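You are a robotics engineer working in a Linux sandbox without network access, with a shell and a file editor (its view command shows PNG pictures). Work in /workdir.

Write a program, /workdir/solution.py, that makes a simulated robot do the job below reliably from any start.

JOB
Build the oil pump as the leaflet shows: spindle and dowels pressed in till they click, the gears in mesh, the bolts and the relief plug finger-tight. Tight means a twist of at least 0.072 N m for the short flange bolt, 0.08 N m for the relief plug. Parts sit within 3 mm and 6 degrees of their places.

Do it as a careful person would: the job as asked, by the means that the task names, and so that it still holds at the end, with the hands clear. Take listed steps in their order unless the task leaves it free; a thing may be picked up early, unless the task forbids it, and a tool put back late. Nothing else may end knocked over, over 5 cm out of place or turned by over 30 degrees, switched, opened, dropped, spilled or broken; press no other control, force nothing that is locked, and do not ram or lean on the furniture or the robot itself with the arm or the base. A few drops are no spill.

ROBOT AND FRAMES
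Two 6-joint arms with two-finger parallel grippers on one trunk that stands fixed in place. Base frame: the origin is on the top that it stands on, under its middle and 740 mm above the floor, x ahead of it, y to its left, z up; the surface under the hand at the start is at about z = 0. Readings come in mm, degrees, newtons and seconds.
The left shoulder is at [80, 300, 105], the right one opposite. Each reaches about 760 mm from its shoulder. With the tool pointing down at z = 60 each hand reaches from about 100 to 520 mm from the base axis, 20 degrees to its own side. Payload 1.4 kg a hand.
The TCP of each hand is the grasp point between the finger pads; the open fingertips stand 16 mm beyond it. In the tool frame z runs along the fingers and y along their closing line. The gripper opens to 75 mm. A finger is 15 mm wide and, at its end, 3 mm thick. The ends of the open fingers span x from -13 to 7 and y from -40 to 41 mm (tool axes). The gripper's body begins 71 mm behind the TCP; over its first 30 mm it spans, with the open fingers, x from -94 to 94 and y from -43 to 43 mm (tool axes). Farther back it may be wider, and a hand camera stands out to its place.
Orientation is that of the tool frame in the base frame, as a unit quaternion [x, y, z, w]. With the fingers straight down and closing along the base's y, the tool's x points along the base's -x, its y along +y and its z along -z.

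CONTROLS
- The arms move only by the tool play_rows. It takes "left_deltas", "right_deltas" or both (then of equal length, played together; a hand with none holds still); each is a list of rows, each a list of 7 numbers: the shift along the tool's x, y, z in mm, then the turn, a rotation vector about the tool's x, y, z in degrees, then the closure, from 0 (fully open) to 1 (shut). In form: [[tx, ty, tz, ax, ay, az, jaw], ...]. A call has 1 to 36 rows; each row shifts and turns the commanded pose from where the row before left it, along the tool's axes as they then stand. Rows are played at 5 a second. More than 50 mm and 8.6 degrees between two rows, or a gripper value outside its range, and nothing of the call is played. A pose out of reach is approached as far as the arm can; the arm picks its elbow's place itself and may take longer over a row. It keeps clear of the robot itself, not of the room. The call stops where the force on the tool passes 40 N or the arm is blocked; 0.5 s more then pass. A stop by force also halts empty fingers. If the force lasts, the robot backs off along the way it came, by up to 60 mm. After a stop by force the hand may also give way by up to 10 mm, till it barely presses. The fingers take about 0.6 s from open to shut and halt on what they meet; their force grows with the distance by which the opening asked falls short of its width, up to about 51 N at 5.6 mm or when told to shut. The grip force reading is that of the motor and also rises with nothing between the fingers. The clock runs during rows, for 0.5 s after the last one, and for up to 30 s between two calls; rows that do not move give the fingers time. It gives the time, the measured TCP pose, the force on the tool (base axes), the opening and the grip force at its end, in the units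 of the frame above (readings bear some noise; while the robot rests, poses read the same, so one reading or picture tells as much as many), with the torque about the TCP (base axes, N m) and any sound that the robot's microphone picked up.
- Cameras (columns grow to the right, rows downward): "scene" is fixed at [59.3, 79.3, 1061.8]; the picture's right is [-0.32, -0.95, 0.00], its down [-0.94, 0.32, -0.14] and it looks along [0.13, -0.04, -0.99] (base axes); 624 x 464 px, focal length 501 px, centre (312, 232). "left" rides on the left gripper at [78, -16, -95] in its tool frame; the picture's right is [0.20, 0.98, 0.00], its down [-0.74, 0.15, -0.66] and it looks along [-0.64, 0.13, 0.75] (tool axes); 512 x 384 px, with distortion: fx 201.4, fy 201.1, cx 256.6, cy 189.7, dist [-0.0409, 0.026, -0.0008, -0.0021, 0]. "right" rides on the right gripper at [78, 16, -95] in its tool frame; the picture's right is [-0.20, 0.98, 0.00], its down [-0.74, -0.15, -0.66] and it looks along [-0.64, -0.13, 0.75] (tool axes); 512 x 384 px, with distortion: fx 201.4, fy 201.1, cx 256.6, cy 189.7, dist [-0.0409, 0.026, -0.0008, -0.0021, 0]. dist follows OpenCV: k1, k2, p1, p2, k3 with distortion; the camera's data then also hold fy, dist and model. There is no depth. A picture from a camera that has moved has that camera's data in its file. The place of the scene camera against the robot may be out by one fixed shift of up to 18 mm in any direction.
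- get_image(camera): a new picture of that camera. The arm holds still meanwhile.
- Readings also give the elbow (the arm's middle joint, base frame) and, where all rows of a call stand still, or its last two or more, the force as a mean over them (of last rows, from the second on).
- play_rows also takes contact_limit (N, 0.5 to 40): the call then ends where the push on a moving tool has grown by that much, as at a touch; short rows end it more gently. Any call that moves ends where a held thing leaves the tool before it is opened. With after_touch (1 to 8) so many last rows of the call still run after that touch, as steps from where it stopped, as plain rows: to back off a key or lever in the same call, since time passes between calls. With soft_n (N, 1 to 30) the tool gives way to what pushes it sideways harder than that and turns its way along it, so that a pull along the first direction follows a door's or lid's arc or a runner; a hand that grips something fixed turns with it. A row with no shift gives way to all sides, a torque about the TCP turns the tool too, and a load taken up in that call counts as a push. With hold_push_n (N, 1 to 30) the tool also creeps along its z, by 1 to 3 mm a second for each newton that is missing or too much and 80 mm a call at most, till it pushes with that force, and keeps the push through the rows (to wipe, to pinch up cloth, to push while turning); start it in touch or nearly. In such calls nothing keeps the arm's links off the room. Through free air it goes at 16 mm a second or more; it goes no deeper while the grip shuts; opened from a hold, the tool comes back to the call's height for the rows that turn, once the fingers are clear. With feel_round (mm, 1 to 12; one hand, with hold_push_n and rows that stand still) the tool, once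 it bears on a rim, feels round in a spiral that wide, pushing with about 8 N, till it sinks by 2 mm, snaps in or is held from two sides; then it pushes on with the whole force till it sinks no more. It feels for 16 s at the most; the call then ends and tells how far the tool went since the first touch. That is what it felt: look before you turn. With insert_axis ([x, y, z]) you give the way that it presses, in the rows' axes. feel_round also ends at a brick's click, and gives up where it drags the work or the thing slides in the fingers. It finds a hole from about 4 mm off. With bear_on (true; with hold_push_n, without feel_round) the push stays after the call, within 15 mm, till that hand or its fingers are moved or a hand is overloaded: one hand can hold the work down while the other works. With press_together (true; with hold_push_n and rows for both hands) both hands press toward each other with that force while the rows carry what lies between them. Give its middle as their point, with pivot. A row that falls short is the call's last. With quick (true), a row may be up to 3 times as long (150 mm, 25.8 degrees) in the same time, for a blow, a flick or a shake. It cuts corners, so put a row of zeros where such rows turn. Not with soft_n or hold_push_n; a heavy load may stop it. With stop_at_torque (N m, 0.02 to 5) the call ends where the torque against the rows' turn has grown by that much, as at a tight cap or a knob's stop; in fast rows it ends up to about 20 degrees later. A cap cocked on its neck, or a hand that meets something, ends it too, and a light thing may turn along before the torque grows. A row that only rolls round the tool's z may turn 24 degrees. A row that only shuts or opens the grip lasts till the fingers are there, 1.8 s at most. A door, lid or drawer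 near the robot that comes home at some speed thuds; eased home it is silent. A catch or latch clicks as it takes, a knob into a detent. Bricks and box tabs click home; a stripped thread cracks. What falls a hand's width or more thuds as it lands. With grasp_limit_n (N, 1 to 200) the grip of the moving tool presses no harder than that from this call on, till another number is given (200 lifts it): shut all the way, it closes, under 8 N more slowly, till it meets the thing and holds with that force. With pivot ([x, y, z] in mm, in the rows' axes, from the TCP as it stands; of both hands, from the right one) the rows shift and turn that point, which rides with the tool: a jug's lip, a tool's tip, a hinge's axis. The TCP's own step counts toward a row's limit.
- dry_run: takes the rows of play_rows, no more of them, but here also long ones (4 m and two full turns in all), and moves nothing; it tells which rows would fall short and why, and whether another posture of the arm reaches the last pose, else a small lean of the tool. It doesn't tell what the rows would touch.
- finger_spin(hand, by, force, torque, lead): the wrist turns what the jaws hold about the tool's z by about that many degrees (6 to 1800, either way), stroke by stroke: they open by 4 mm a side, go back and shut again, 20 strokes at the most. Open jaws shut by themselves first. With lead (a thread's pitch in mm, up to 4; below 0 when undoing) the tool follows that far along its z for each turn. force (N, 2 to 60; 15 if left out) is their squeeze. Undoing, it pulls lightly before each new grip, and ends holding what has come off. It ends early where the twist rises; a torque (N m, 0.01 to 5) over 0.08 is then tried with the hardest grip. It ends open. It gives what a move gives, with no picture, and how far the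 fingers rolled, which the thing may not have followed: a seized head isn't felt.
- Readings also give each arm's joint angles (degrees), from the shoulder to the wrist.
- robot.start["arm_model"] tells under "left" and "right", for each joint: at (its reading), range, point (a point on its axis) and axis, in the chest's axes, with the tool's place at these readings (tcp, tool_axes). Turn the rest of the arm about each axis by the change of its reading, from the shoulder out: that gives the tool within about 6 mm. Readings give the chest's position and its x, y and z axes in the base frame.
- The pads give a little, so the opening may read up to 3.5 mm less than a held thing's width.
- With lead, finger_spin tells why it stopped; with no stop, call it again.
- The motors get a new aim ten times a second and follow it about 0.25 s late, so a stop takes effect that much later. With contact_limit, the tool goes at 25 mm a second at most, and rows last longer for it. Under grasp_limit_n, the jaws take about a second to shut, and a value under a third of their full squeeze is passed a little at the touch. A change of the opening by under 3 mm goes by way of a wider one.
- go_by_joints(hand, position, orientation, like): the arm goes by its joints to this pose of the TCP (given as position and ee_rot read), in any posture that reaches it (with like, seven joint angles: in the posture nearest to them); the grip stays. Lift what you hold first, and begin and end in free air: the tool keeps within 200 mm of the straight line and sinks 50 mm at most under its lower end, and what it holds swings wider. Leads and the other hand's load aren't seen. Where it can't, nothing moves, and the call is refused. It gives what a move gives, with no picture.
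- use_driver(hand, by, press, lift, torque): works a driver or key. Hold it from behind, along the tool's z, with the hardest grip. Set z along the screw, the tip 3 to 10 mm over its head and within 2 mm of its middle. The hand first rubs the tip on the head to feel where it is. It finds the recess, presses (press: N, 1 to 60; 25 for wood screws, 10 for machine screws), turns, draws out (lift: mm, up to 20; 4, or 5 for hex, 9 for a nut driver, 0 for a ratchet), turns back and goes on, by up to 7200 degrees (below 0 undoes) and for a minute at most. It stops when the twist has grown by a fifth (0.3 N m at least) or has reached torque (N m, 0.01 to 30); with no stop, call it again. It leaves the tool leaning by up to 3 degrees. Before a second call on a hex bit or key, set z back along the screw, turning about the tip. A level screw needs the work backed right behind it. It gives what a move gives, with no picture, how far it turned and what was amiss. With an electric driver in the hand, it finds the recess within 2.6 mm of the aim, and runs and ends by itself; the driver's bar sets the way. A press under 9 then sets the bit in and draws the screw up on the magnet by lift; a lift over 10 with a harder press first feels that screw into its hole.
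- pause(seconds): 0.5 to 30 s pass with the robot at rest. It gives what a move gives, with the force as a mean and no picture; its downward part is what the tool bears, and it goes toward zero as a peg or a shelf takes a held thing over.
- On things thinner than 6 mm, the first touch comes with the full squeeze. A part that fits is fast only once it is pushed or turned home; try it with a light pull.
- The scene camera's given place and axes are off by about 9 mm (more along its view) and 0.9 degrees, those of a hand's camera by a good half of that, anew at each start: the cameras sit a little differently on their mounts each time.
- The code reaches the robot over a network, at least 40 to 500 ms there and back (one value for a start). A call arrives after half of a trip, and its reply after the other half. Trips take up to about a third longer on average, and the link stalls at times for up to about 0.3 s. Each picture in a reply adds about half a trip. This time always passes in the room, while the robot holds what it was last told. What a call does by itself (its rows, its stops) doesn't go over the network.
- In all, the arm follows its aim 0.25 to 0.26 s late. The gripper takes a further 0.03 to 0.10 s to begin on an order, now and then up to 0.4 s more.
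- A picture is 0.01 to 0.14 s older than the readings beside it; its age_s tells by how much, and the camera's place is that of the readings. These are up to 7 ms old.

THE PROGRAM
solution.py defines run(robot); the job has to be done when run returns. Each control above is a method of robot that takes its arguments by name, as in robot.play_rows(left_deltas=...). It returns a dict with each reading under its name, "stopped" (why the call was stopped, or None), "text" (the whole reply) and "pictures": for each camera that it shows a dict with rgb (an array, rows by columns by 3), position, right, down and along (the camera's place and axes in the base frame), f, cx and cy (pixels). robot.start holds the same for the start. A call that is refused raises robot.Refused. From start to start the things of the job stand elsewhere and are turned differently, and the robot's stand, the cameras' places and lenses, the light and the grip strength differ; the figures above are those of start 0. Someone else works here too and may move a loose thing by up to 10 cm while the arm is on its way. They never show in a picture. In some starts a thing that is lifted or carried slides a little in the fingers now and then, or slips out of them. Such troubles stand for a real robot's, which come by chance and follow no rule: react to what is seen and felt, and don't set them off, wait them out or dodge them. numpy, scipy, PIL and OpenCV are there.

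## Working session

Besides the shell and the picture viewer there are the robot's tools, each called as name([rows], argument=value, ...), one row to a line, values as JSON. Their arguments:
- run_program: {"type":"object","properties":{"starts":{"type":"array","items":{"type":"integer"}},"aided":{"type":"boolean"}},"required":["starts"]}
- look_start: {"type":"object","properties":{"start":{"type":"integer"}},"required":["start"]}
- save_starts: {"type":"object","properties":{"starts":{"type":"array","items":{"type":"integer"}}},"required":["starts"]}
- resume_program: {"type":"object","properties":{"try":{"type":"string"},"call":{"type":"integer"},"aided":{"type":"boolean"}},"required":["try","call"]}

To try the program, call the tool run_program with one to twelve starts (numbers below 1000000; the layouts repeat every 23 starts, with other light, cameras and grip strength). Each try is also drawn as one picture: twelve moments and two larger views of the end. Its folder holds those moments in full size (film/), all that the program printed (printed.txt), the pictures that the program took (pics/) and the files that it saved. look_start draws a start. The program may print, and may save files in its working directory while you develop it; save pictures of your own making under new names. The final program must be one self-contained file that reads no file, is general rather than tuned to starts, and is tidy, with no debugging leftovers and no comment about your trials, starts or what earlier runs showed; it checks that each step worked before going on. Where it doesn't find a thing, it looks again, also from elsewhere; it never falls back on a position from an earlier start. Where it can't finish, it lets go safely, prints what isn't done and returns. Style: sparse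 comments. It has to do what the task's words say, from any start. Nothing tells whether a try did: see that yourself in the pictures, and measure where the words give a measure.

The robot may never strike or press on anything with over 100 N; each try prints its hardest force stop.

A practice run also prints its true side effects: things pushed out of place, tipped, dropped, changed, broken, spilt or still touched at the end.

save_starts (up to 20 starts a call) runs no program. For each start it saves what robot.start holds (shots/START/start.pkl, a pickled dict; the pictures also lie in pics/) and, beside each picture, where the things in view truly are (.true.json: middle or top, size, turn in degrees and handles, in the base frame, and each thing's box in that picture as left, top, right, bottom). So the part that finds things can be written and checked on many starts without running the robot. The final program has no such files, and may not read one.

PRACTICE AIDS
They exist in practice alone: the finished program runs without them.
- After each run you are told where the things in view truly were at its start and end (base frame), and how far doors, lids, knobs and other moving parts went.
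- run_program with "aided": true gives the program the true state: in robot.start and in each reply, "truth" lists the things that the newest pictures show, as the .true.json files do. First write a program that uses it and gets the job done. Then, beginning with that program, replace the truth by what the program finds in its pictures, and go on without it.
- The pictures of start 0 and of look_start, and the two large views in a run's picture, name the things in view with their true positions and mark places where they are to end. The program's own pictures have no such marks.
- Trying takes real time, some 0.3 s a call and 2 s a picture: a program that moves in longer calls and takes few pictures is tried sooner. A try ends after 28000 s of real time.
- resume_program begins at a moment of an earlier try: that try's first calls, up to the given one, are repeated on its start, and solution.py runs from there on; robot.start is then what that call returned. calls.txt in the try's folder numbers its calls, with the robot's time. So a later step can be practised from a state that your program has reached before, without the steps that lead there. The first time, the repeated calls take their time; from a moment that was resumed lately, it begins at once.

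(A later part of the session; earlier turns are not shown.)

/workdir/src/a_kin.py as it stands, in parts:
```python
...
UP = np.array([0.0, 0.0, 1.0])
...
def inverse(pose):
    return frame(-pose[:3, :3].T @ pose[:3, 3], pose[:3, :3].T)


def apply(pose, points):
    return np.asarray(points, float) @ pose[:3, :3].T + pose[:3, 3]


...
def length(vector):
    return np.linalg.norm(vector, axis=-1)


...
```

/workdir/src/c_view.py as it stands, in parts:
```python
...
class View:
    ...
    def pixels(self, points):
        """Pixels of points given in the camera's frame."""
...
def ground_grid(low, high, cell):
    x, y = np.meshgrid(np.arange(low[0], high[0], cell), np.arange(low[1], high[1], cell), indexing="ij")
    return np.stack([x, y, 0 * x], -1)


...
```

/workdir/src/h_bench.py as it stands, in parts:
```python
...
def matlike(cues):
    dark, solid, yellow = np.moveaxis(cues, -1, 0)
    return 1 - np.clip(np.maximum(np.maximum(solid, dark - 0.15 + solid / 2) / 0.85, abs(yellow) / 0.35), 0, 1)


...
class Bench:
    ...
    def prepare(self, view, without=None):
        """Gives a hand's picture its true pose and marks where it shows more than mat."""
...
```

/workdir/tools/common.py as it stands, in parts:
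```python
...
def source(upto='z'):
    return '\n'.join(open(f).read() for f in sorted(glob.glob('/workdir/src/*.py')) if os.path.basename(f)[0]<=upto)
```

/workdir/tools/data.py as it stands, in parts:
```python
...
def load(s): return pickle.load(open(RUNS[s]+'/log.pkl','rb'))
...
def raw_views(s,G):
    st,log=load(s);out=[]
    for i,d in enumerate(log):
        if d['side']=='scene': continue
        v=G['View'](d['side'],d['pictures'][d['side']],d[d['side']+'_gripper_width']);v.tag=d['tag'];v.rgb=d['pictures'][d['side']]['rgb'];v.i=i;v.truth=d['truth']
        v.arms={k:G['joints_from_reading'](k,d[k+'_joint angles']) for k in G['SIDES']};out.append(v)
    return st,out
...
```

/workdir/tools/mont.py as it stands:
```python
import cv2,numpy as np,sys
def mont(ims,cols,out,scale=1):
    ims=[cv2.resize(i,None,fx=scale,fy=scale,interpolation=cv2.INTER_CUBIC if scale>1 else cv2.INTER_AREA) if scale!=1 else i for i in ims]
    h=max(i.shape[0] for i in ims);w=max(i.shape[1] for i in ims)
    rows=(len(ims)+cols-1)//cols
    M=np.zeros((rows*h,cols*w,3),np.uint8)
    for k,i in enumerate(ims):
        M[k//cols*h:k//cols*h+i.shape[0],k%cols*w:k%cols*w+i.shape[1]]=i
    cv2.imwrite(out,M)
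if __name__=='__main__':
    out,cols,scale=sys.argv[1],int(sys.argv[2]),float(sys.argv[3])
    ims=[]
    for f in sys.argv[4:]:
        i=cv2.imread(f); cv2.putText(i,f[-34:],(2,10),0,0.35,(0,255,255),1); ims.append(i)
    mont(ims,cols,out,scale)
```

```bash
cd /workdir && cat src/h_bench.py
```

```text
# ------------------------------------------------------- what is on the bench

class Thing:
    """Its spot is replaced whenever it may have moved."""

    def __init__(self, kind, pose):
        self.kind, self.spot = kind, Spot(pose)

    @property
    def pose(self):
        return self.spot.pose

    def middle(self):
        return self.kind.middle(self.pose)

    def tilt(self):
        return math.acos(np.clip(self.pose[2, 2], -1, 1))


def shade(view, mask, points, grow=2):
    points = apply(inverse(view.pose), points)
    points = points[points[:, 2] > 0.42 * length(points[:, :2])]
    if len(points) > 2:
        paint(mask, view.pixels(points), 0, grow)


def matlike(cues):
    dark, solid, yellow = np.moveaxis(cues, -1, 0)
    return 1 - np.clip(np.maximum(np.maximum(solid, dark - 0.15 + solid / 2) / 0.85, abs(yellow) / 0.35), 0, 1)


def find_walls(view):
    """The mat's far edges as outward normals and offsets: the bench's back may rise there."""
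    mat = (matlike(cv2.blur(view.cues, (5, 5))) > 0.6).astype(np.uint8)
    count, labels, stats, _ = cv2.connectedComponentsWithStats(cv2.morphologyEx(mat, cv2.MORPH_OPEN, np.ones((5, 5))))
    large = [k for k in range(1, count) if stats[k, cv2.CC_STAT_AREA] > 400]
    if not large:
        return []
    pixels = cv2.approxPolyDP(cv2.convexHull(np.argwhere(np.isin(labels, large))[:, ::-1]), 3, True)[:, 0].astype(float)
    corners, walls = view.on_plane(pixels, 0)[:, :2], []
    for k in range(len(corners)):
        normal = unit((corners[k] - corners[k - 1])[::-1] * [1, -1])
        normal *= np.sign(normal @ (corners[k] - corners.mean(0)))
        if normal[0] > 0.5 and length(corners[k] - corners[k - 1]) > 500 and view.sees((pixels[k] + pixels[k - 1]) / 2):
            walls.append((normal, max(normal @ corners[k] + 30, 620)))
    return walls


class Bench:
    """Where things are, as far as the pictures have shown it."""

    LOW, HIGH, CELL = np.array([-80.0, -720.0]), np.array([720.0, 720.0]), 2.5
    BALL = unit(np.vstack([np.eye(3), -np.eye(3), box_corners([-1] * 3, [1] * 3)])) * 1.15
    SHEET = np.array([(x, y, z) for x in range(-215, 216, 43) for z in range(0, 271, 30) for y in (0.463 * z - 5, 193 - 0.26 * z)])

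    def __init__(self, models):
        self.models, self.sightings, self.things, self.fitted = models, [], [], []
        self.pole, self.leaflet, self.walls, self.bare = Thing(POLE, frame()), None, [], None

    def all(self, kind):
        return [thing for thing in self.things if thing.kind is kind]

    def body(self):
        return self.all(BODY)[0]

    def missing(self, kind):
        return kind.count - len(self.all(kind)) - sum(other is kind for other, _ in self.fitted)

    def contents(self, without=None):
        items = [(thing.kind, thing.pose) for thing in self.things + [self.pole] if thing is not without]
        items += [(PLATE, model.base() @ frame(BASES[side])) for side, model in self.models.items()]
        return items + [(kind, body.pose @ seat) for kind, seat in self.fitted for body in self.all(BODY)]

    def slabs(self, without=None):
        return [slab for kind, pose in self.contents(without) for slab in kind.slabs(pose)]

    def edges(self, kind):
        lids = [seat for other, seat in self.fitted if other is COVER and kind is BODY]
        return COVER.edges.moved(lids[0]) + TOWER_BORE if lids else kind.edges

    def prepare(self, view, without=None):
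        """Gives a hand's picture its true pose and marks where it shows more than mat."""
        model = self.models[view.camera]
        view.pose = model.camera(view.joints)[0]
        view.free[:] = 1
        hide_gripper(view, model.mount)
        view.plain = view.free.copy()
        hulls = [apply(pose, hull) for kind, pose in self.contents(without) for hull in kind.hulls]
        for side, joints in view.arms.items():
            spheres = arm_spheres(side, 40)
            spheres = spheres[(spheres[:, 4] > 15) & (spheres[:, 0] < (3 if side == view.camera else 7))]
            centres = self.models[side].centres(self.models[side].true_joints(joints), spheres)
            hulls += [centre + radius * self.BALL for centre, radius in zip(centres, spheres[:, 4])]
        if self.leaflet is not None:
            hulls.append(apply(self.leaflet, self.SHEET))
        for hull in hulls:
            shade(view, view.plain, hull)

    def sight(self, view, thing, doubt, span):
        """A sighting of a large thing near where it is thought to be, or None."""
        edges, pose = self.edges(thing.kind), inverse(view.pose) @ thing.pose
        pixels, normals = edges.in_picture(view, pose)
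        if view.sees(pixels).mean() < 0.4 or length(pose[:3, 3]) > 480:
            return None
        spread = camera_spread(inverse(pose), doubt, doubt * DEG / 3)
        shift, _ = best_shift(view, pixels, normals, edges.kinds, span, 2)
        start = move_for_shift(view, pose, edges.points, shift, spread)
        move, information, found = fit_edges([(view, pose, edges)], spread, (7, 5, 4, 3, 2, 1.5), start)
        if found < (0.65 if thing.kind in (BODY, COVER) else 0.9):
            return None
        return Sighting(view, thing.spot, pose @ twist(move), information)

    def calibrate(self, rounds=(6, 4, 4)):
        if self.sightings:
            misfits = adjust(self.models, self.sightings, rounds)
            self.sightings = [s for s, misfit in zip(self.sightings, misfits) if misfit < 40]

    def find_large(self, kind, views):
        best, score = None, 0.74
        for view in views:
            if score < 0.88:
                middle = view.on_plane(view.centre - (0, 60), 0)[:2]
                best, score = max((best, score), search(view, self.edges(kind), middle - 240, middle + 240), key=lambda hit: hit[1])
        return best

    def find_leaflet(self, view):
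        pose, score = search(view, leaflet_edges(), (300, -500), (750, 500), 4.0, np.arange(-160, -19, 1.5) * DEG)
        if score > 0.62:
            self.leaflet = pose

    def fit_upright(self, views, edges, pose, span, turn):
        """Corrects the pose of something that stands on the bench from its edges in many pictures."""
        moves = [frame((x, y, 0), rot_z(yaw)) for x in np.linspace(-span, span, 17) for y in np.linspace(-span, span, 17)
                 for yaw in np.unique(np.linspace(-turn, turn, 5))]
        scores = np.zeros(len(moves))
        sides = np.array([[apply(pose @ move, edges.points + s * edges.normals) for move in moves] for s in (-span / 9, span / 9)])
        for view in views:
            inner, outer = view.project(sides)
            agree = np.clip(edge_contrast(sample(view.cues, inner), sample(view.cues, outer), edges.kinds), 0, 1)
            facing = ((view.pose[:3, 3] - apply(pose, edges.points)) * edges.moved(pose).normals).sum(1) > 20
            scores += (agree * view.sees(inner) * (facing | (edges.points[:, 2] > 0))).sum(1)
        return pose @ moves[scores.argmax()]

    def take_in(self, views):
        """Calibrates the arms on the large things in their first pictures."""
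        for view in views:
            self.prepare(view)
        for kind in LARGE:
            pose = None if self.all(kind) else self.find_large(kind, sorted(views, key=lambda view: abs(view.pose[1, 3])))
            if pose is not None:
                self.things.append(Thing(kind, pose))
        for doubt, span, rounds in ((8, 40, (1000, 100, 20, 6, 4, 4)), (3, 8, (6, 4, 4))):
            self.sightings = [s for view in views for thing in self.things
                              if thing.kind in LARGE and (s := self.sight(view, thing, doubt, span))]
            self.calibrate(rounds)
            for view in views:
                self.prepare(view)
        self.pole.spot = Spot(self.fit_upright(views, POLE.edges, frame(), 16, 0))
        if self.leaflet is not None:
            for span, turn in ((48, 3 * DEG), (12, 1 * DEG)):
                self.leaflet = self.fit_upright(views, leaflet_edges(), self.leaflet, span, turn)

    def unexplained(self, views):
        """Places where all pictures show something small that is neither mat nor known."""
        grid, places = ground_grid(self.LOW, self.HIGH, self.CELL), []
        images = []
        for view in views:
            mat = matlike(view.cues)
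            telling = (view.plain > 0) | (mat > 0.6)
            images.append(np.dstack([telling * (1 - mat), telling]).astype(np.float32))
        for height in (5, 19, 37):
            total = np.zeros(grid.shape[:2] + (2,))
            for view, image in zip(views, images):
                points = apply(inverse(view.pose), grid + height * UP)
                weight = (points[..., 2] > 0.45 * length(points)) * (length(points) < 620) * (400 / length(points)) ** 2
                total += cv2.remap(image, view.pixels(points).astype(np.float32), None, cv2.INTER_LINEAR) * weight[..., None]
            share = total[..., 0] / (total[..., 1] + 0.05)
            if self.bare is None:
                self.bare = self.CELL * ndimage.distance_transform_edt((share < 0.5) & (total[..., 1] > 0.5))
            labels, count = ndimage.label(share > 0.55)
            for k, cut in enumerate(ndimage.find_objects(labels), 1):
                cells = grid[cut][labels[cut] == k]
                if 20 < len(cells) * self.CELL ** 2 < 3500:
                    places.append(cells.mean(0))
        return places

    def patches(self, views, place, radius, count=4):
        place = place + 15 * UP
        clear = [view for view in views if view.sees(view.project(place)) and length(view.pose[:3, 3] - place) < 620]
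        around = place + 14 * self.BALL

        def worth(view):
            return sample(view.plain, view.project(around)[None]).mean() ** 2 / length(view.pose[:3, 3] - place)
        return [Patch(view, place, radius, 0.3 if len(views) == 1 else 0.5) for view in sorted(clear, key=worth)[-count:]]

    def identify(self, views, places):
        """The small part that explains the pictures round these places best, with its quality."""
        centre = np.mean(places, 0)
        patches, tries = self.patches(views, centre, 58), []
        for kind in SMALL:
            for tilt in np.multiply(kind.tilts, DEG):
                yaws = np.arange(12) * 30 * DEG if 0 < tilt < 3 else np.arange(4) * kind.period / 4 if kind.period else [0]
                starts = [(x, y, 12 * yaw) for x, y, _ in places + [centre] for yaw in yaws]
                posed = functools.partial(resting_pose, kind, tilt)
                tries.append((*fit_part(kind, patches, posed, starts, [3, 3, 3], effort=16), kind, posed))
        fits = [(*fit_part(kind, patches, posed, [numbers], [3, 3, 3], effort=100), kind, posed)
                for numbers, _, _, kind, posed in sorted(tries, key=lambda fit: fit[1])[-5:]]
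        numbers, score, most, kind, posed = max(fits, key=lambda fit: fit[1])
        return score / (most + 15), Thing(kind, posed(numbers))

    def find_small(self, views):
        for view in views:
            self.prepare(view)
        places, found = self.unexplained(views), []
        places = [place for place in places if slab_distance(place + 2 * UP, self.slabs()) > 2]
        while places:
            near = [length(place - places[0]) < 22 for place in places]
            found.append(self.identify(views, list(itertools.compress(places, near))))
            places = [place for place, taken in zip(places, near) if not taken]
        for quality, thing in sorted(found, key=lambda hit: -hit[0]):
            if quality > 0.33 and self.missing(thing.kind) and slab_distance(thing.middle() * [1, 1, 0] + 5 * UP, self.slabs()) > 3:
                self.things.append(thing)
        return found

    def sight_small(self, views):
        """Adds the small parts to what the arms are calibrated on."""
        for thing, view in itertools.product([thing for thing in self.things if thing.kind in SMALL], views):
            corners = view.project(apply(thing.pose, thing.kind.corners))
            if not view.sees(corners, 8).all() or length(view.pose[:3, 3] - thing.middle()) > 450:
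                continue
            self.prepare(view, thing)
            if sample(view.plain, corners[None]).min() == 0:
                continue
            ray = thing.middle() - view.pose[:3, 3]
            across = np.linalg.svd(ray[None])[2][1:]
            numbers, score, most = fit_part(thing.kind, [Patch(view, thing.middle(), thing.kind.radius + 20)],
                                            lambda shift: shifted(thing.pose, shift @ across), [(0, 0)], [1.5, 1.5], effort=60)
            if score > 0.5 * most:
                slope = np.hstack([across @ thing.pose[:3, :3], np.cross(thing.kind.height / 2 * UP, across @ thing.pose[:3, :3])])
                pose = inverse(view.pose) @ shifted(thing.pose, numbers @ across)
                self.sightings.append(Sighting(view, thing.spot, pose, slope.T @ slope * (view.focal[0] / 0.3 / length(ray)) ** 2))
        self.calibrate()
```

```bash
cd /workdir && cat tools/data.py tools/common.py tools/t4.py tools/par; cat exp/lib2.py exp/lib3.py; cat /tmp/o0 /tmp/o1 | cut -c1-200 | head -120
```

```text
from common import *
RUNS={int(p.split('start')[1]):p for p in glob.glob('/workdir/runs/019_*')+glob.glob('/workdir/runs/020_*')}
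def load(s): return pickle.load(open(RUNS[s]+'/log.pkl','rb'))
PREP={**pickle.load(open('/workdir/prep0.pkl','rb')),**pickle.load(open('/workdir/prep1.pkl','rb'))}
KIND={'oil pump body':'body','pump cover':'cover','idler gear':'idler','drive gear':'drive','relief plunger':'plunger','idler spindle':'spindle','dowel':'dowel','short flange bolt':'bolt','relief plug':'plug','short bolt holder':'bolt holder','pump parts holder':'parts holder','leaflet':'leaflet'}
def views_of(s,G,only=None):
    st,log=load(s);P=PREP[s];out=[];models={}
    for k in G['SIDES']:
        m=models[k]=G['ArmModel'](k);m.mount=P['mount'][k];m.errors=P['errors'][k]
    for i,d in enumerate(log):
        if d['side']=='scene' or (only and not only(d)): continue
        v=G['View'](d['side'],d['pictures'][d['side']],d[d['side']+'_gripper_width']);m=models[d['side']]
        G['hide_gripper'](v,m.mount);v.pose=m.camera(v.joints)[0];v.tool=m.tool(v.joints);v.tag=d['tag'];v.rgb=d['pictures'][d['side']]['rgb'];v.i=i
        v.truth=[(KIND[t['name']],P['gauge']@G['frame']([*t['centre'][:2],0],G['rot_z'](t['yaw']*G['DEG'])),t) for t in d['truth'] if t['name'] in KIND]
        out.append(v)
    return out
def kinds(G): return {k:G[k.upper()] for k in('dowel','spindle','idler','drive','bolt','plunger','plug')}
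def raw_views(s,G):
    st,log=load(s);out=[]
    for i,d in enumerate(log):
        if d['side']=='scene': continue
        v=G['View'](d['side'],d['pictures'][d['side']],d[d['side']+'_gripper_width']);v.tag=d['tag'];v.rgb=d['pictures'][d['side']]['rgb'];v.i=i;v.truth=d['truth']
        v.arms={k:G['joints_from_reading'](k,d[k+'_joint angles']) for k in G['SIDES']};out.append(v)
    return st,out
def gauge(G,B,truth):
    N={'pump body':'oil pump body','cover':'pump cover','bolt holder':'short bolt holder','parts holder':'pump parts holder'};A=[];Q=[]
    for th in B.things:
        for t in truth:
            if t['name']==N.get(th.kind.name): A.append(t['centre'][:2]);Q.append(G['apply'](th.pose,[19.5*(th.kind.name=='pump body'),0,0])[:2]);break
    A,Q=np.array(A),np.array(Q);a,b=A-A.mean(0),Q-Q.mean(0);th=np.arctan2((a[:,0]*b[:,1]-a[:,1]*b[:,0]).sum(),(a*b).sum())
    return G['frame']([*Q.mean(0),0],G['rot_z'](th))@G['frame']([*-A.mean(0),0])
import sys,pickle,glob,os,json,time
sys.path.insert(0,'/workdir/tools')
from mont import mont
import numpy as np
np.set_printoptions(precision=2,suppress=True,linewidth=170)
def source(upto='z'):
    return '\n'.join(open(f).read() for f in sorted(glob.glob('/workdir/src/*.py')) if os.path.basename(f)[0]<=upto)
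from data import *
exec(source('h'))
K=kinds(globals())
for s in eval(sys.argv[1]):
    st,vs=raw_views(s,globals());t0=time.time();sv=vs[:16]
    B=Bench({k:ArmModel(k) for k in SIDES})
    for k in SIDES: B.models[k].mount=PREP[s]['mount'][k]
    sc=View('scene',st['pictures']['scene']);B.find_leaflet(sc);B.walls=find_walls(sc);B.take_in(sv);t1=time.time()
    pickle.dump(B,open(f'/tmp/B0_{s}.pkl','wb'))
    found=B.find_small(sv);t2=time.time();pickle.dump(B,open(f'/tmp/B1_{s}.pkl','wb'));n0=len(B.sightings);B.sight_small(sv);t3=time.time()
    pickle.dump(B,open(f'/tmp/B2_{s}.pkl','wb'))
    truth=list(st['truth'])
    for v in sv:
        for t in v.truth:
            if not any(u['name']==t['name'] and length(np.subtract(u['centre'],t['centre']))<4 for u in truth): truth.append(t)
    Gg=gauge(globals(),B,truth);L=[t for t in truth if t['name']=='leaflet'][0];D=inverse(Gg@frame([*L['centre'][:2],0],rot_z(L['yaw']*DEG))@frame([0,-96.5,0]))@B.leaflet
    errs=[];miss=[]
    for t in truth:
        k=K.get(KIND.get(t['name']))
        if k:
            e=[(length(th.middle()-apply(Gg,t['centre'])),abs(th.tilt()/DEG-t['tilt'])) for th in B.all(k)]
            if e and min(e)[0]<6 and min(e)[1]<10: errs.append(min(e)[0])
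            else: miss.append((t['name'],t['centre']))
    print(s,'n',n0,len(B.sightings),'leaf',D[:2,3].round(),'%.1f'%(heading(D)/DEG),'pole',(B.pole.pose[:2,3]-Gg[:2,3]).round(1),'err %.1f %.1f'%(np.mean(errs),max(errs)),'minq %.2f'%min(q for q,t in found if t in B.things),'rej',len(found)-11,[(round(q,2).item(),t.kind.name,t.middle()[:2].round()) for q,t in found if t not in B.things and q>.25],'MISS' if miss else '',miss,[(n.round(2),round(o)) for n,o in B.walls],'t %.0f %.0f %.0f'%(t1-t0,t2-t1,t3-t2),flush=True)
export OMP_NUM_THREADS=1 OPENBLAS_NUM_THREADS=1; cd /workdir/tools
python $1 "list($2)[::2]" $3 > /tmp/o0 2>&1 & python $1 "list($2)[1::2]" $3 > /tmp/o1 2>&1; wait; cat /tmp/o0 /tmp/o1
import pickle,time,builtins,os
np.set_printoptions(precision=2,suppress=True,linewidth=170)
_out=open('out.txt','w')
def print(*a,**k): builtins.print(*a,**k,file=_out,flush=True)
LOG=[]
SURVEY=np.array([[46,-31,107,79,12,-108],[7,7,95,82,42,-104],[27,-8,104,83,-27,56],[-12,-7,111,72,-47,81],[-29,-20,123,53,-28,111],[-7,5,96,77,-30,104],[49,2,98,79,-35,114],[94,-43,127,78,-20,111]])*DEG
MIRROR={'left':np.ones(6),'right':np.array([-1,1,1,1,-1,-1.])}
def body_edges():
    e=rounded_rim(54,29,35,9,SOLID)
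    for a in(-1,1):
        for b in(-1,1): e+=ring(a*39,b*20,35,4.15,DARK)
        e+=ring(a*44.5,0,35,5.15,DARK)
        r=ring(a*16,0,35,19.65,ANY,2.5);e+=r[a*r.normals[:,0]>-0.7]
    return e+ring(78,0,50,8.5,DARK)
def cover_edges():
    e=rounded_rim(54,29,10,9.4,SOLID)
    for a in(-1,1):
        for b in(-1,1): e+=ring(a*39,b*20,15,4.55,DARK)
        e+=ring(a*44.5,0,10.2,5.2,DARK)
    return e+ring(-16,0,15.1,6.2,BRASS)+ring(16,0,16,9.9,DARK)
def holder(hx,hy,z,holes):
    e=rounded_rim(hx,hy,z,5.5,BRIGHT)
    for x,y,r in holes: e+=ring(x,y,z,r,DARK)
    return e
BIG={'oil pump body':(body_edges().moved(frame([0,0,-1])),-19.5),'pump cover':(cover_edges().moved(frame([0,0,-.6])),0),
'short bolt holder':(holder(72,42,22,[(-46,23,4.35),(0,23,4.35),(-46,-23,4.35),(0,-23,4.35),(48,0,8.45)]),0),
'pump parts holder':(holder(70,46,14,[(-46,23,6.35),(46,23,6.35),(46,-25,8.4),(-46,-25,5.35),(0,-25,5.35)]),0)}
def tpose(t): return frame([*t['centre'][:2],0],rot_z(t['yaw']*DEG))@frame([BIG.get(t['name'],(0,0))[1],0,0])
class Rig:
    def __init__(s,robot):
        s.robot=robot;s.last=robot.start;s.arms={k:Arm(s,k) for k in SIDES};s.n=0;s.quiet=False
    def call(s,name,**kw):
        s.last=getattr(s.robot,name)(**kw);s.n+=1
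        extra=[l for l in s.last['text'].split('\n') if not l.startswith(('left_','right_','time','chest','left joints','right joints'))]
        if extra or s.last['stopped']: print('   ##',s.n,name,s.last['time_s'],s.last['stopped'],extra)
        return s.last
    def room(s,side,floor=62,load=()):
        o=SIDES[side=='left'];sp=arm_spheres(o,75)
        return Room(side,arm_spheres(side,s.arms[side].width(),load),(sphere_centres(o,s.arms[o].joints(),sp),sp[:,4]),s.leaf,floor=floor)
    def go(s,side,q,floor=62,load=()):
        a=s.arms[side]
        if np.ndim(q)==2: q=a.model.joints_for(q)
        p=s.room(side,floor,load).route(solve_joints(side,a.command),q)
        if p is None: print('no route');return False
        a.follow(p[1:],2)
        if length(a.read_pose()[:3,3]-a.command[:3,3])>5: a.command=a.read_pose()
        return True
    def pic(s,side,tag=None):
        a=s.arms[side];r=s.robot.get_image(camera=side);s.n+=1
        d=dict(s.last);d.update(r);d.update(tag=tag,side=side);LOG.append(d)
        v=View(side,r['pictures'][side],a.width());v.truth=r.get('truth');v.rgb=r['pictures'][side]['rgb']
        if hasattr(s,'spots'): hide_gripper(v,a.model.mount);v.pose=a.model.camera(v.joints)[0];d['pose']=v.pose;d['tool']=a.model.tool(v.joints)
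        return v
    def sight(s,v,sp=(8,3*DEG),span=30,names=None):
        for name,spot in s.spots.items():
            if name not in (names or BIG): continue
            e=BIG[name][0];P=inverse(v.pose)@spot.pose;px,n=e.in_picture(v,P)
            if v.sees(px).mean()<0.5 or length(P[:3,3])>480: continue
            S=camera_spread(inverse(P),*sp);sh,sc=best_shift(v,px,n,e.kinds,span,2)
            m,inf,f=fit_edges([(v,P,e,None)],S,(7,5,4,3,2,1.5),move_for_shift(v,P,e.points,sh,S))
            if f>(0.9 if 'holder' in name else 0.7 if not names else 0.35): s.sightings.append(Sighting(v,spot,P@twist(m),inf))
    def adjust(s,rounds=(6,4,4)):
        mf=adjust({k:a.model for k,a in s.arms.items()},s.sightings,rounds);print('misfits',len(mf),np.percentile(mf,[50,90,100]),mf[-4:])
    def survey(s):
        s.truth=s.robot.start['truth'];lf=[t for t in s.truth if t['name']=='leaflet'][0]
        s.leaf=tpose(lf)@frame([0,-96.5,0]);views=[]
        for side,a in s.arms.items():
            vs=[]
            for i,q in enumerate(SURVEY): a.jaw=0.86 if i%4 else 0;s.go(side,q*MIRROR[side],90);vs.append(s.pic(side,'survey'))
            a.model.mount,f=find_mount(vs);print('mount',f);views+=vs
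        s.spots={t['name']:Spot(tpose(t)) for t in s.truth if t['name'] in BIG};s.sightings=[]
        for v in views:
            M=s.arms[v.camera].model.mount;hide_gripper(v,M);v.pose=forward(v.camera,v.joints)@M;s.sight(v)
        s.adjust((1000,100,20,6,4,4))
        for v in views:
            for t in v.truth or []:
                if not any(u['name']==t['name'] and length(np.subtract(u['centre'],t['centre']))<4 for u in s.truth): s.truth.append(t)
    def gauge(s):
        A=np.array([tpose(t)[:2,3] for t in s.truth if t['name'] in s.spots]);B=np.array([s.spots[t['name']].pose[:2,3] for t in s.truth if t['name'] in s.spots])
        a,b=A-A.mean(0),B-B.mean(0);th=math.atan2((a[:,0]*b[:,1]-a[:,1]*b[:,0]).sum(),(a*b).sum())
        return frame([*B.mean(0),0],rot_z(th))@frame([*-A.mean(0),0])
    def where(s,name,k=0): return s.gauge()@tpose([t for t in s.truth if t['name']==name][k])
    def save(s,name):
        pickle.dump(dict(arms={k:(a.model.errors,a.model.mount,a.command,a.jaw) for k,a in s.arms.items()},truth=s.truth,leaf=s.leaf,n=s.n,extra=getattr(s,'extra',{}),
          spots={k:v.pose for k,v in s.spots.items()},sightings=[{**x.__dict__,'spot':k} for x in s.sightings for k,v in s.spots.items() if v is x.spot]),open(f'state_{name}.pkl','wb'));print('SAVED',name,'call',s.n,'time',s.last['time_s'])
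    def load(s,path):
        d=pickle.load(open(path,'rb'));s.truth=d['truth'];s.leaf=d['leaf'];s.n=d['n'];s.extra=d['extra'];s.spots={k:Spot(v) for k,v in d['spots'].items()};s.sightings=[]
        for k,a in s.arms.items(): a.model.errors,a.model.mount,a.command,a.jaw=d['arms'][k]
        for x in d['sightings']:
            o=Sighting.__new__(Sighting);o.__dict__.update(x);o.spot=s.spots[x['spot']];s.sightings.append(o)
def run(robot):
    R=Rig(robot);t0=time.time()
    try: main(R)
    except Exception:
        import traceback;print(traceback.format_exc());builtins.print(traceback.format_exc()[-600:])
    finally:
        pickle.dump((robot.start,LOG),open('log.pkl','wb'));print('real',time.time()-t0)
def radial(side,p): return math.atan2(p[1]-BASES[side][1],p[0]-60)
def aim(a,T): return forward(a.side,a.model.joints_for(T))
def aimed(a): return a.model.tool(solve_joints(a.side,a.command))
def line(a,T,step=12,still=0,turn=8,**kw): return a.play([aim(a,P) for P in between(aimed(a),T,step,turn)],still,**kw)
def settle(a,T,tol=0.5,step=15):
    for k in range(4):
        q=a.model.joints_for(T)
        a.play([aim(a,P) for P in between(aimed(a),T,step)]+[forward(a.side,q+x*DEG*np.array([1,1,-1,1,1,1])) for x in [.6,-.5,.4,-.3,.2,-.1,0]],1)
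        e=a.pose()[:3,3]-T[:3,3];print('  settle',e)
        if length(e[:2])<tol and abs(e[2])<1.2: break
        a.command=a.read_pose()
def st(a,ref,tag=''):
    T=inverse(ref)@a.pose();C=inverse(ref)@aimed(a)
    print(tag,'n',a.rig.n,'t',a.rig.last['time_s'],'pos',T[:3,3],'tilt',T[:2,2]/DEG,'yaw %.1f'%(heading(T)/DEG),'cmd',C[:3,3],'F',ref[:3,:3].T@a.reading('wrist_force'),'M',a.reading('wrist_torque'),'w',a.width(),a.reading('gripper_force'))
def tr(R,v,*names):
    B=[t for t in v.truth if t['name']=='oil pump body']
    if B: R.tB=tpose(B[0])
    for t in v.truth:
        if t['name'] in names: print('   truth',t['name'],t['centre'],t['yaw'],'tilt',t['tilt'],t['foot_top_z'],apply(inverse(R.tB),t['centre']) if hasattr(R,'tB') else '',{k:x for k,x in t.items() if k not in('name','centre','yaw','tilt','foot_top_z','size','box')})
def pick(R,side,name,k,tip,opening,yaw=None,lift=85,**kw):
    a=R.arms[side];W=R.where(name,k);p=W[:3,3];yaw=radial(side,p) if yaw is None else yaw
    a.jaw=1-opening/75;R.go(side,hand_down(p+[0,0,lift],yaw));settle(a,hand_down(p+[0,0,tip+16],yaw),0.7);R.pic(side,name+' open')
    a.set_jaw(0,**kw);st(a,frame(p),'grip');line(a,hand_down(p+[0,0,lift],yaw),20,1);st(a,frame(p),'lift');tr(R,R.pic(side,name+' held'),name)
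def over(R,side,xy,z,yaw=None,look=True,high=90):
    a=R.arms[side];H=R.spots['oil pump body'].pose@frame([*xy,0]);yaw=radial(side,H[:3,3]) if yaw is None else yaw
    R.go(side,hand_down(H[:3,3]+[0,0,max(high,z+5)],yaw));line(a,hand_down(H[:3,3]+[0,0,z+3],yaw),12,2)
    if look: R.sight(R.pic(side,'over'),(3,1*DEG),8);R.adjust()
    H=R.spots['oil pump body'].pose@frame([*xy,0]);T=hand_down(H[:3,3]+[0,0,z],yaw);settle(a,T);return H,T
def at(T,z): return frame([*T[:2,3],z],T[:3,:3])
KS=np.array([80,83,59,11,11,11.])*1000
KL=[]
def pushed(a,T,F):
    q=a.model.joints_for(T);fr=link_frames(a.side,q);f=np.array([0,0,-F]);w=np.r_[f,np.cross(apply(fr[6],[0,0,20]),f)]
    return forward(a.side,q+joint_screws(fr).T@w/KS)
def press(a,T,F,H,n=3,still=1):
    P=pushed(a,at(T,a.pose()[2,3]),F);a.play(between(a.command,P,max(2,length(P[:3,3]-a.command[:3,3])/n)),still);st(a,H,'press %.1f'%F)
    q=a.joints();fr=link_frames(a.side,q);f=a.reading('wrist_force');w=np.r_[f,np.cross(fr[6,:3,3],f)+1000*a.reading('wrist_torque')]
    if abs(F)>9: print('     K',joint_screws(fr).T@w/(q-solve_joints(a.side,a.command))/1000,(q-solve_joints(a.side,a.command))/DEG)
def leave(R,a,T,opening,*names,z=90):
    a.set_jaw(opening);line(a,at(T,z),12,1);tr(R,R.pic(a.side,'done'),'oil pump body',*names)
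DITH=np.array([.6,-.5,.4,-.3,.2,-.1,0])[:,None]*DEG*np.array([1,1,-1,1,1,1])
def anchor(a,g):
    qc=solve_joints(a.side,a.command);a.command=forward(a.side,qc+g*(a.joints()-qc))
def settle(a,T,tol=0.5,step=15):
    for k in range(5):
        q=a.model.joints_for(T)
        a.play([aim(a,P) for P in between(aimed(a),T,step)]+list(forward(a.side,q+DITH)),1)
        e=a.pose()[:3,3]-T[:3,3];print('  settle',e)
        if length(e[:2])<tol and abs(e[2])<1.2: break
        anchor(a,1 if length(e)>2.5 else 0.6)
def relook(R,side):
    name='oil pump body';old=R.spots[name];R.spots[name]=Spot(old.pose);R.spots['old%d'%R.n]=old
    n=len(R.sightings);R.sight(R.pic(side,'over'),(3,1*DEG),8,[name]);R.adjust()
    if len(R.sightings)==n: print('NOT SEEN');return old.pose
    s=R.sightings[-1];W=R.arms[side].model.camera(s.joints)[0]@s.pose;D=inverse(R.spots[name].pose)@W
    print('body moved',R.spots[name].pose[:2,3]-old.pose[:2,3],'direct',apply(D,[0,0,35]),rot_log(D[:3,:3])/DEG)
    return R.spots[name].pose@frame(apply(D,[0,0,35])-[0,0,35])
def over(R,side,xy,z,yaw=None,high=90):
    a=R.arms[side];H=R.spots['oil pump body'].pose@frame([*xy,0]);yaw=radial(side,H[:3,3]) if yaw is None else yaw
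    if high: R.go(side,hand_down(H[:3,3]+[0,0,max(high,z+5)],yaw))
    line(a,hand_down(H[:3,3]+[0,0,z+2],yaw),12,2)
    H=relook(R,side)@frame([*xy,0]);T=hand_down(H[:3,3]+[0,0,z],yaw);settle(a,T);return H,T
def seek(a,T,zc,H,gain=2.5,n=6,F=2.5,spin=0):
    line(a,at(T,zc-2),2,1);st(a,H,'touch')
    for k in range(n):
        z=a.pose()[2,3]
        if z<zc-gain: return True
        P=pushed(a,at(T,z),F/2);P=shifted(P,[0,0,-F])
        a.play([shifted(P,r*np.array([math.cos(i*1.9+k),math.sin(i*1.9+k),0]))@frame(rotation=rot_z(spin*DEG*r/4*(-1)**(i//2))) for i,r in enumerate([0,2.5,3.5,3.3,3,2.7,2.4,2.1,1.8,1.4,1,0])],1);st(a,H,'wiggle')
        e=a.pose()[:3,3]-T[:3,3];a.command=shifted(a.command,0.7*e*[1,1,0])
def hexyaw(R,side,name,k):
    W=R.where(name,k);r=radial(side,W[:3,3]);return r+wrap(heading(W)-90*DEG-r,60*DEG)
def script(a,steps,**kw):
    rows=[]
    for C,j in steps:
        C=a.command if C is None else C;d=inverse(a.command)@C;a.command=C;a.jaw=j
        rows.append([float(x) for x in np.round([*d[:3,3],*rot_log(d[:3,:3])/DEG,j],5)])
    return a.rig.call('play_rows',**{a.side+'_deltas':rows},**kw)
def arc(a,p,y0,y1,z0,z1,step,j):
    n=math.ceil(abs(y1-y0)/(step*DEG)-1e-6);return [(aim(a,hand_down([*p[:2],z0+(z1-z0)*s],y0+(y1-y0)*s)),j) for s in np.arange(1,n+1)/n]
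23 n 21 37 leaf [-0.  3.] 0.0 pole [-4.8 -0.9] err 1.0 1.5 minq 0.43 rej 39 [(0.82, 'drive gear', array([-84., 137.])), (0.58, 'idler gear', array([  29., -642.])), (0.51, 'drive gear', array([  43., 
25 n 19 28 leaf [-1.  0.] -0.3 pole [-5.3  1.2] err 1.4 1.9 minq 0.40 rej 138 [(0.54, 'relief plug', array([-100.,  430.])), (0.65, 'relief plug', array([   8., -617.])), (0.78, 'drive gear', array([ 
27 n 18 40 leaf [-1.  0.] -0.2 pole [-5.5 -0.6] err 0.8 1.3 minq 0.39 rej 12 []  [] [(array([1.  , 0.09]), 755)] t 12 38 1
29 n 20 54 leaf [0. 1.] -0.2 pole [-5.6  0.8] err 0.7 1.2 minq 0.35 rej 14 [(0.74, 'drive gear', array([ -81., -454.])), (0.62, 'bolt', array([ 0., 20.])), (0.29, 'bolt', array([ 155., -128.])), (0.69
31 n 18 38 leaf [-2. -1.] -0.5 pole [-5.3  0.1] err 0.8 1.1 minq 0.45 rej 18 [(0.42, 'bolt', array([ 99., 293.])), (0.66, 'drive gear', array([346., 251.])), (0.3, 'spindle', array([ 96., 352.])), (0.
33 n 17 34 leaf [-1.  1.] 0.1 pole [-6.1 -0.2] err 1.3 2.1 minq 0.47 rej 42 [(0.89, 'drive gear', array([-106.,  263.])), (0.81, 'drive gear', array([-94., 699.])), (0.78, 'idler gear', array([120., 1
35 n 23 54 leaf [-1.  1.] -0.6 pole [-3.3  0.1] err 0.7 1.1 minq 0.37 rej 19 [(0.89, 'drive gear', array([-94., 369.])), (0.48, 'spindle', array([  20., -350.])), (0.55, 'spindle', array([  24., -228.
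Traceback (most recent call last):
  File "/workdir/tools/t4.py", line 10, in <module>
    found=B.find_small(sv);t2=time.time();pickle.dump(B,open(f'/tmp/B1_{s}.pkl','wb'));n0=len(B.sightings);B.sight_small(sv);t3=time.time()
  File "<string>", line 1155, in find_small
  File "<string>", line 1142, in identify
  File "<string>", line 925, in fit_part
  File "<string>", line 923, in cost
TypeError: 'int' object is not subscriptable
24 n 22 47 leaf [-1.  2.] 0.1 pole [-5.3  1. ] err 0.9 1.2 minq 0.39 rej 22 [(0.59, 'spindle', array([  30., -359.])), (0.75, 'spindle', array([  33., -226.])), (0.63, 'relief plug', array([ 221., -21
26 n 15 31 leaf [1. 1.] -1.1 pole [-6.  -0.5] err 0.5 1.2 minq 0.37 rej 48 [(0.6, 'relief plug', array([101.,  48.])), (0.7, 'drive gear', array([164., 246.])), (0.55, 'spindle', array([276., 358.])),
28 n 21 43 leaf [-0. -0.] -0.5 pole [-5.  -1.6] err 0.6 0.9 minq 0.44 rej 35 [(0.25, 'bolt', array([-97.,  46.])), (0.88, 'drive gear', array([-73., 176.])), (0.77, 'drive gear', array([ -61., -446.])
30 n 19 52 leaf [0. 1.] 0.5 pole [-4.3 -0.7] err 0.8 1.3 minq 0.51 rej 15 [(0.64, 'drive gear', array([211., -34.])), (0.65, 'drive gear', array([ 152., -735.])), (0.71, 'drive gear', array([-113.,  3
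Traceback (most recent call last):
  File "/workdir/tools/t4.py", line 10, in <module>
    found=B.find_small(sv);t2=time.time();pickle.dump(B,open(f'/tmp/B1_{s}.pkl','wb'));n0=len(B.sightings);B.sight_small(sv);t3=time.time()
  File "<string>", line 1155, in find_small
  File "<string>", line 1142, in identify
  File "<string>", line 925, in fit_part
  File "<string>", line 923, in cost
TypeError: 'int' object is not subscriptable
```

View /workdir/start0/pics/000_scene.png

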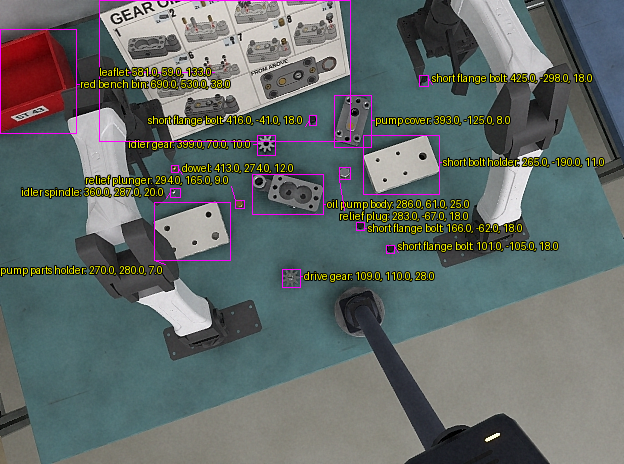

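```bash
cd /workdir/tools && ls /tmp/B0_* | wc -l && cat > v4.py <<'E'
from data import *
exec(source('h'))
ims=[]
for s in eval(sys.argv[1]):
    st,vs=raw_views(s,globals());sv=vs[:16];B=pickle.load(open(f'/tmp/B0_{s}.pkl','rb'))
    for v in sv: B.prepare(v)
    grid=ground_grid(B.LOW,B.HIGH,B.CELL);images=[]
    for view in sv:
        mat=matlike(view.cues);telling=(view.plain>0)|(mat>0.6);images.append(np.dstack([telling*(1-mat),telling]).astype(np.float32))
    ch=[]
    for height in (5,19,37):
        total=np.zeros(grid.shape[:2]+(2,))
        for view,image in zip(sv,images):
            points=apply(inverse(view.pose),grid+height*UP)
            weight=(points[...,2]>0.45*length(points))*(length(points)<620)*(400/length(points))**2
            total+=cv2.remap(image,view.pixels(points).astype(np.float32),None,cv2.INTER_LINEAR)*weight[...,None]
        ch.append(total[...,0]/(total[...,1]+0.05))
        if height==5: W=total[...,1]
    im=(np.dstack(ch[::-1])*255).astype(np.uint8);im[W<0.3]=(im[W<0.3]*0.5+(60,60,0)).astype(np.uint8)
    ims.append(cv2.resize(im[::-1,::-1],None,fx=1.5,fy=1.5))
cv2.imwrite('/workdir/v/a.png',np.vstack([np.hstack(ims[i:i+2]) for i in range(0,len(ims),2)]))
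E
python v4.py "[23,25,26,31,33,28]"
```

```text
13
```

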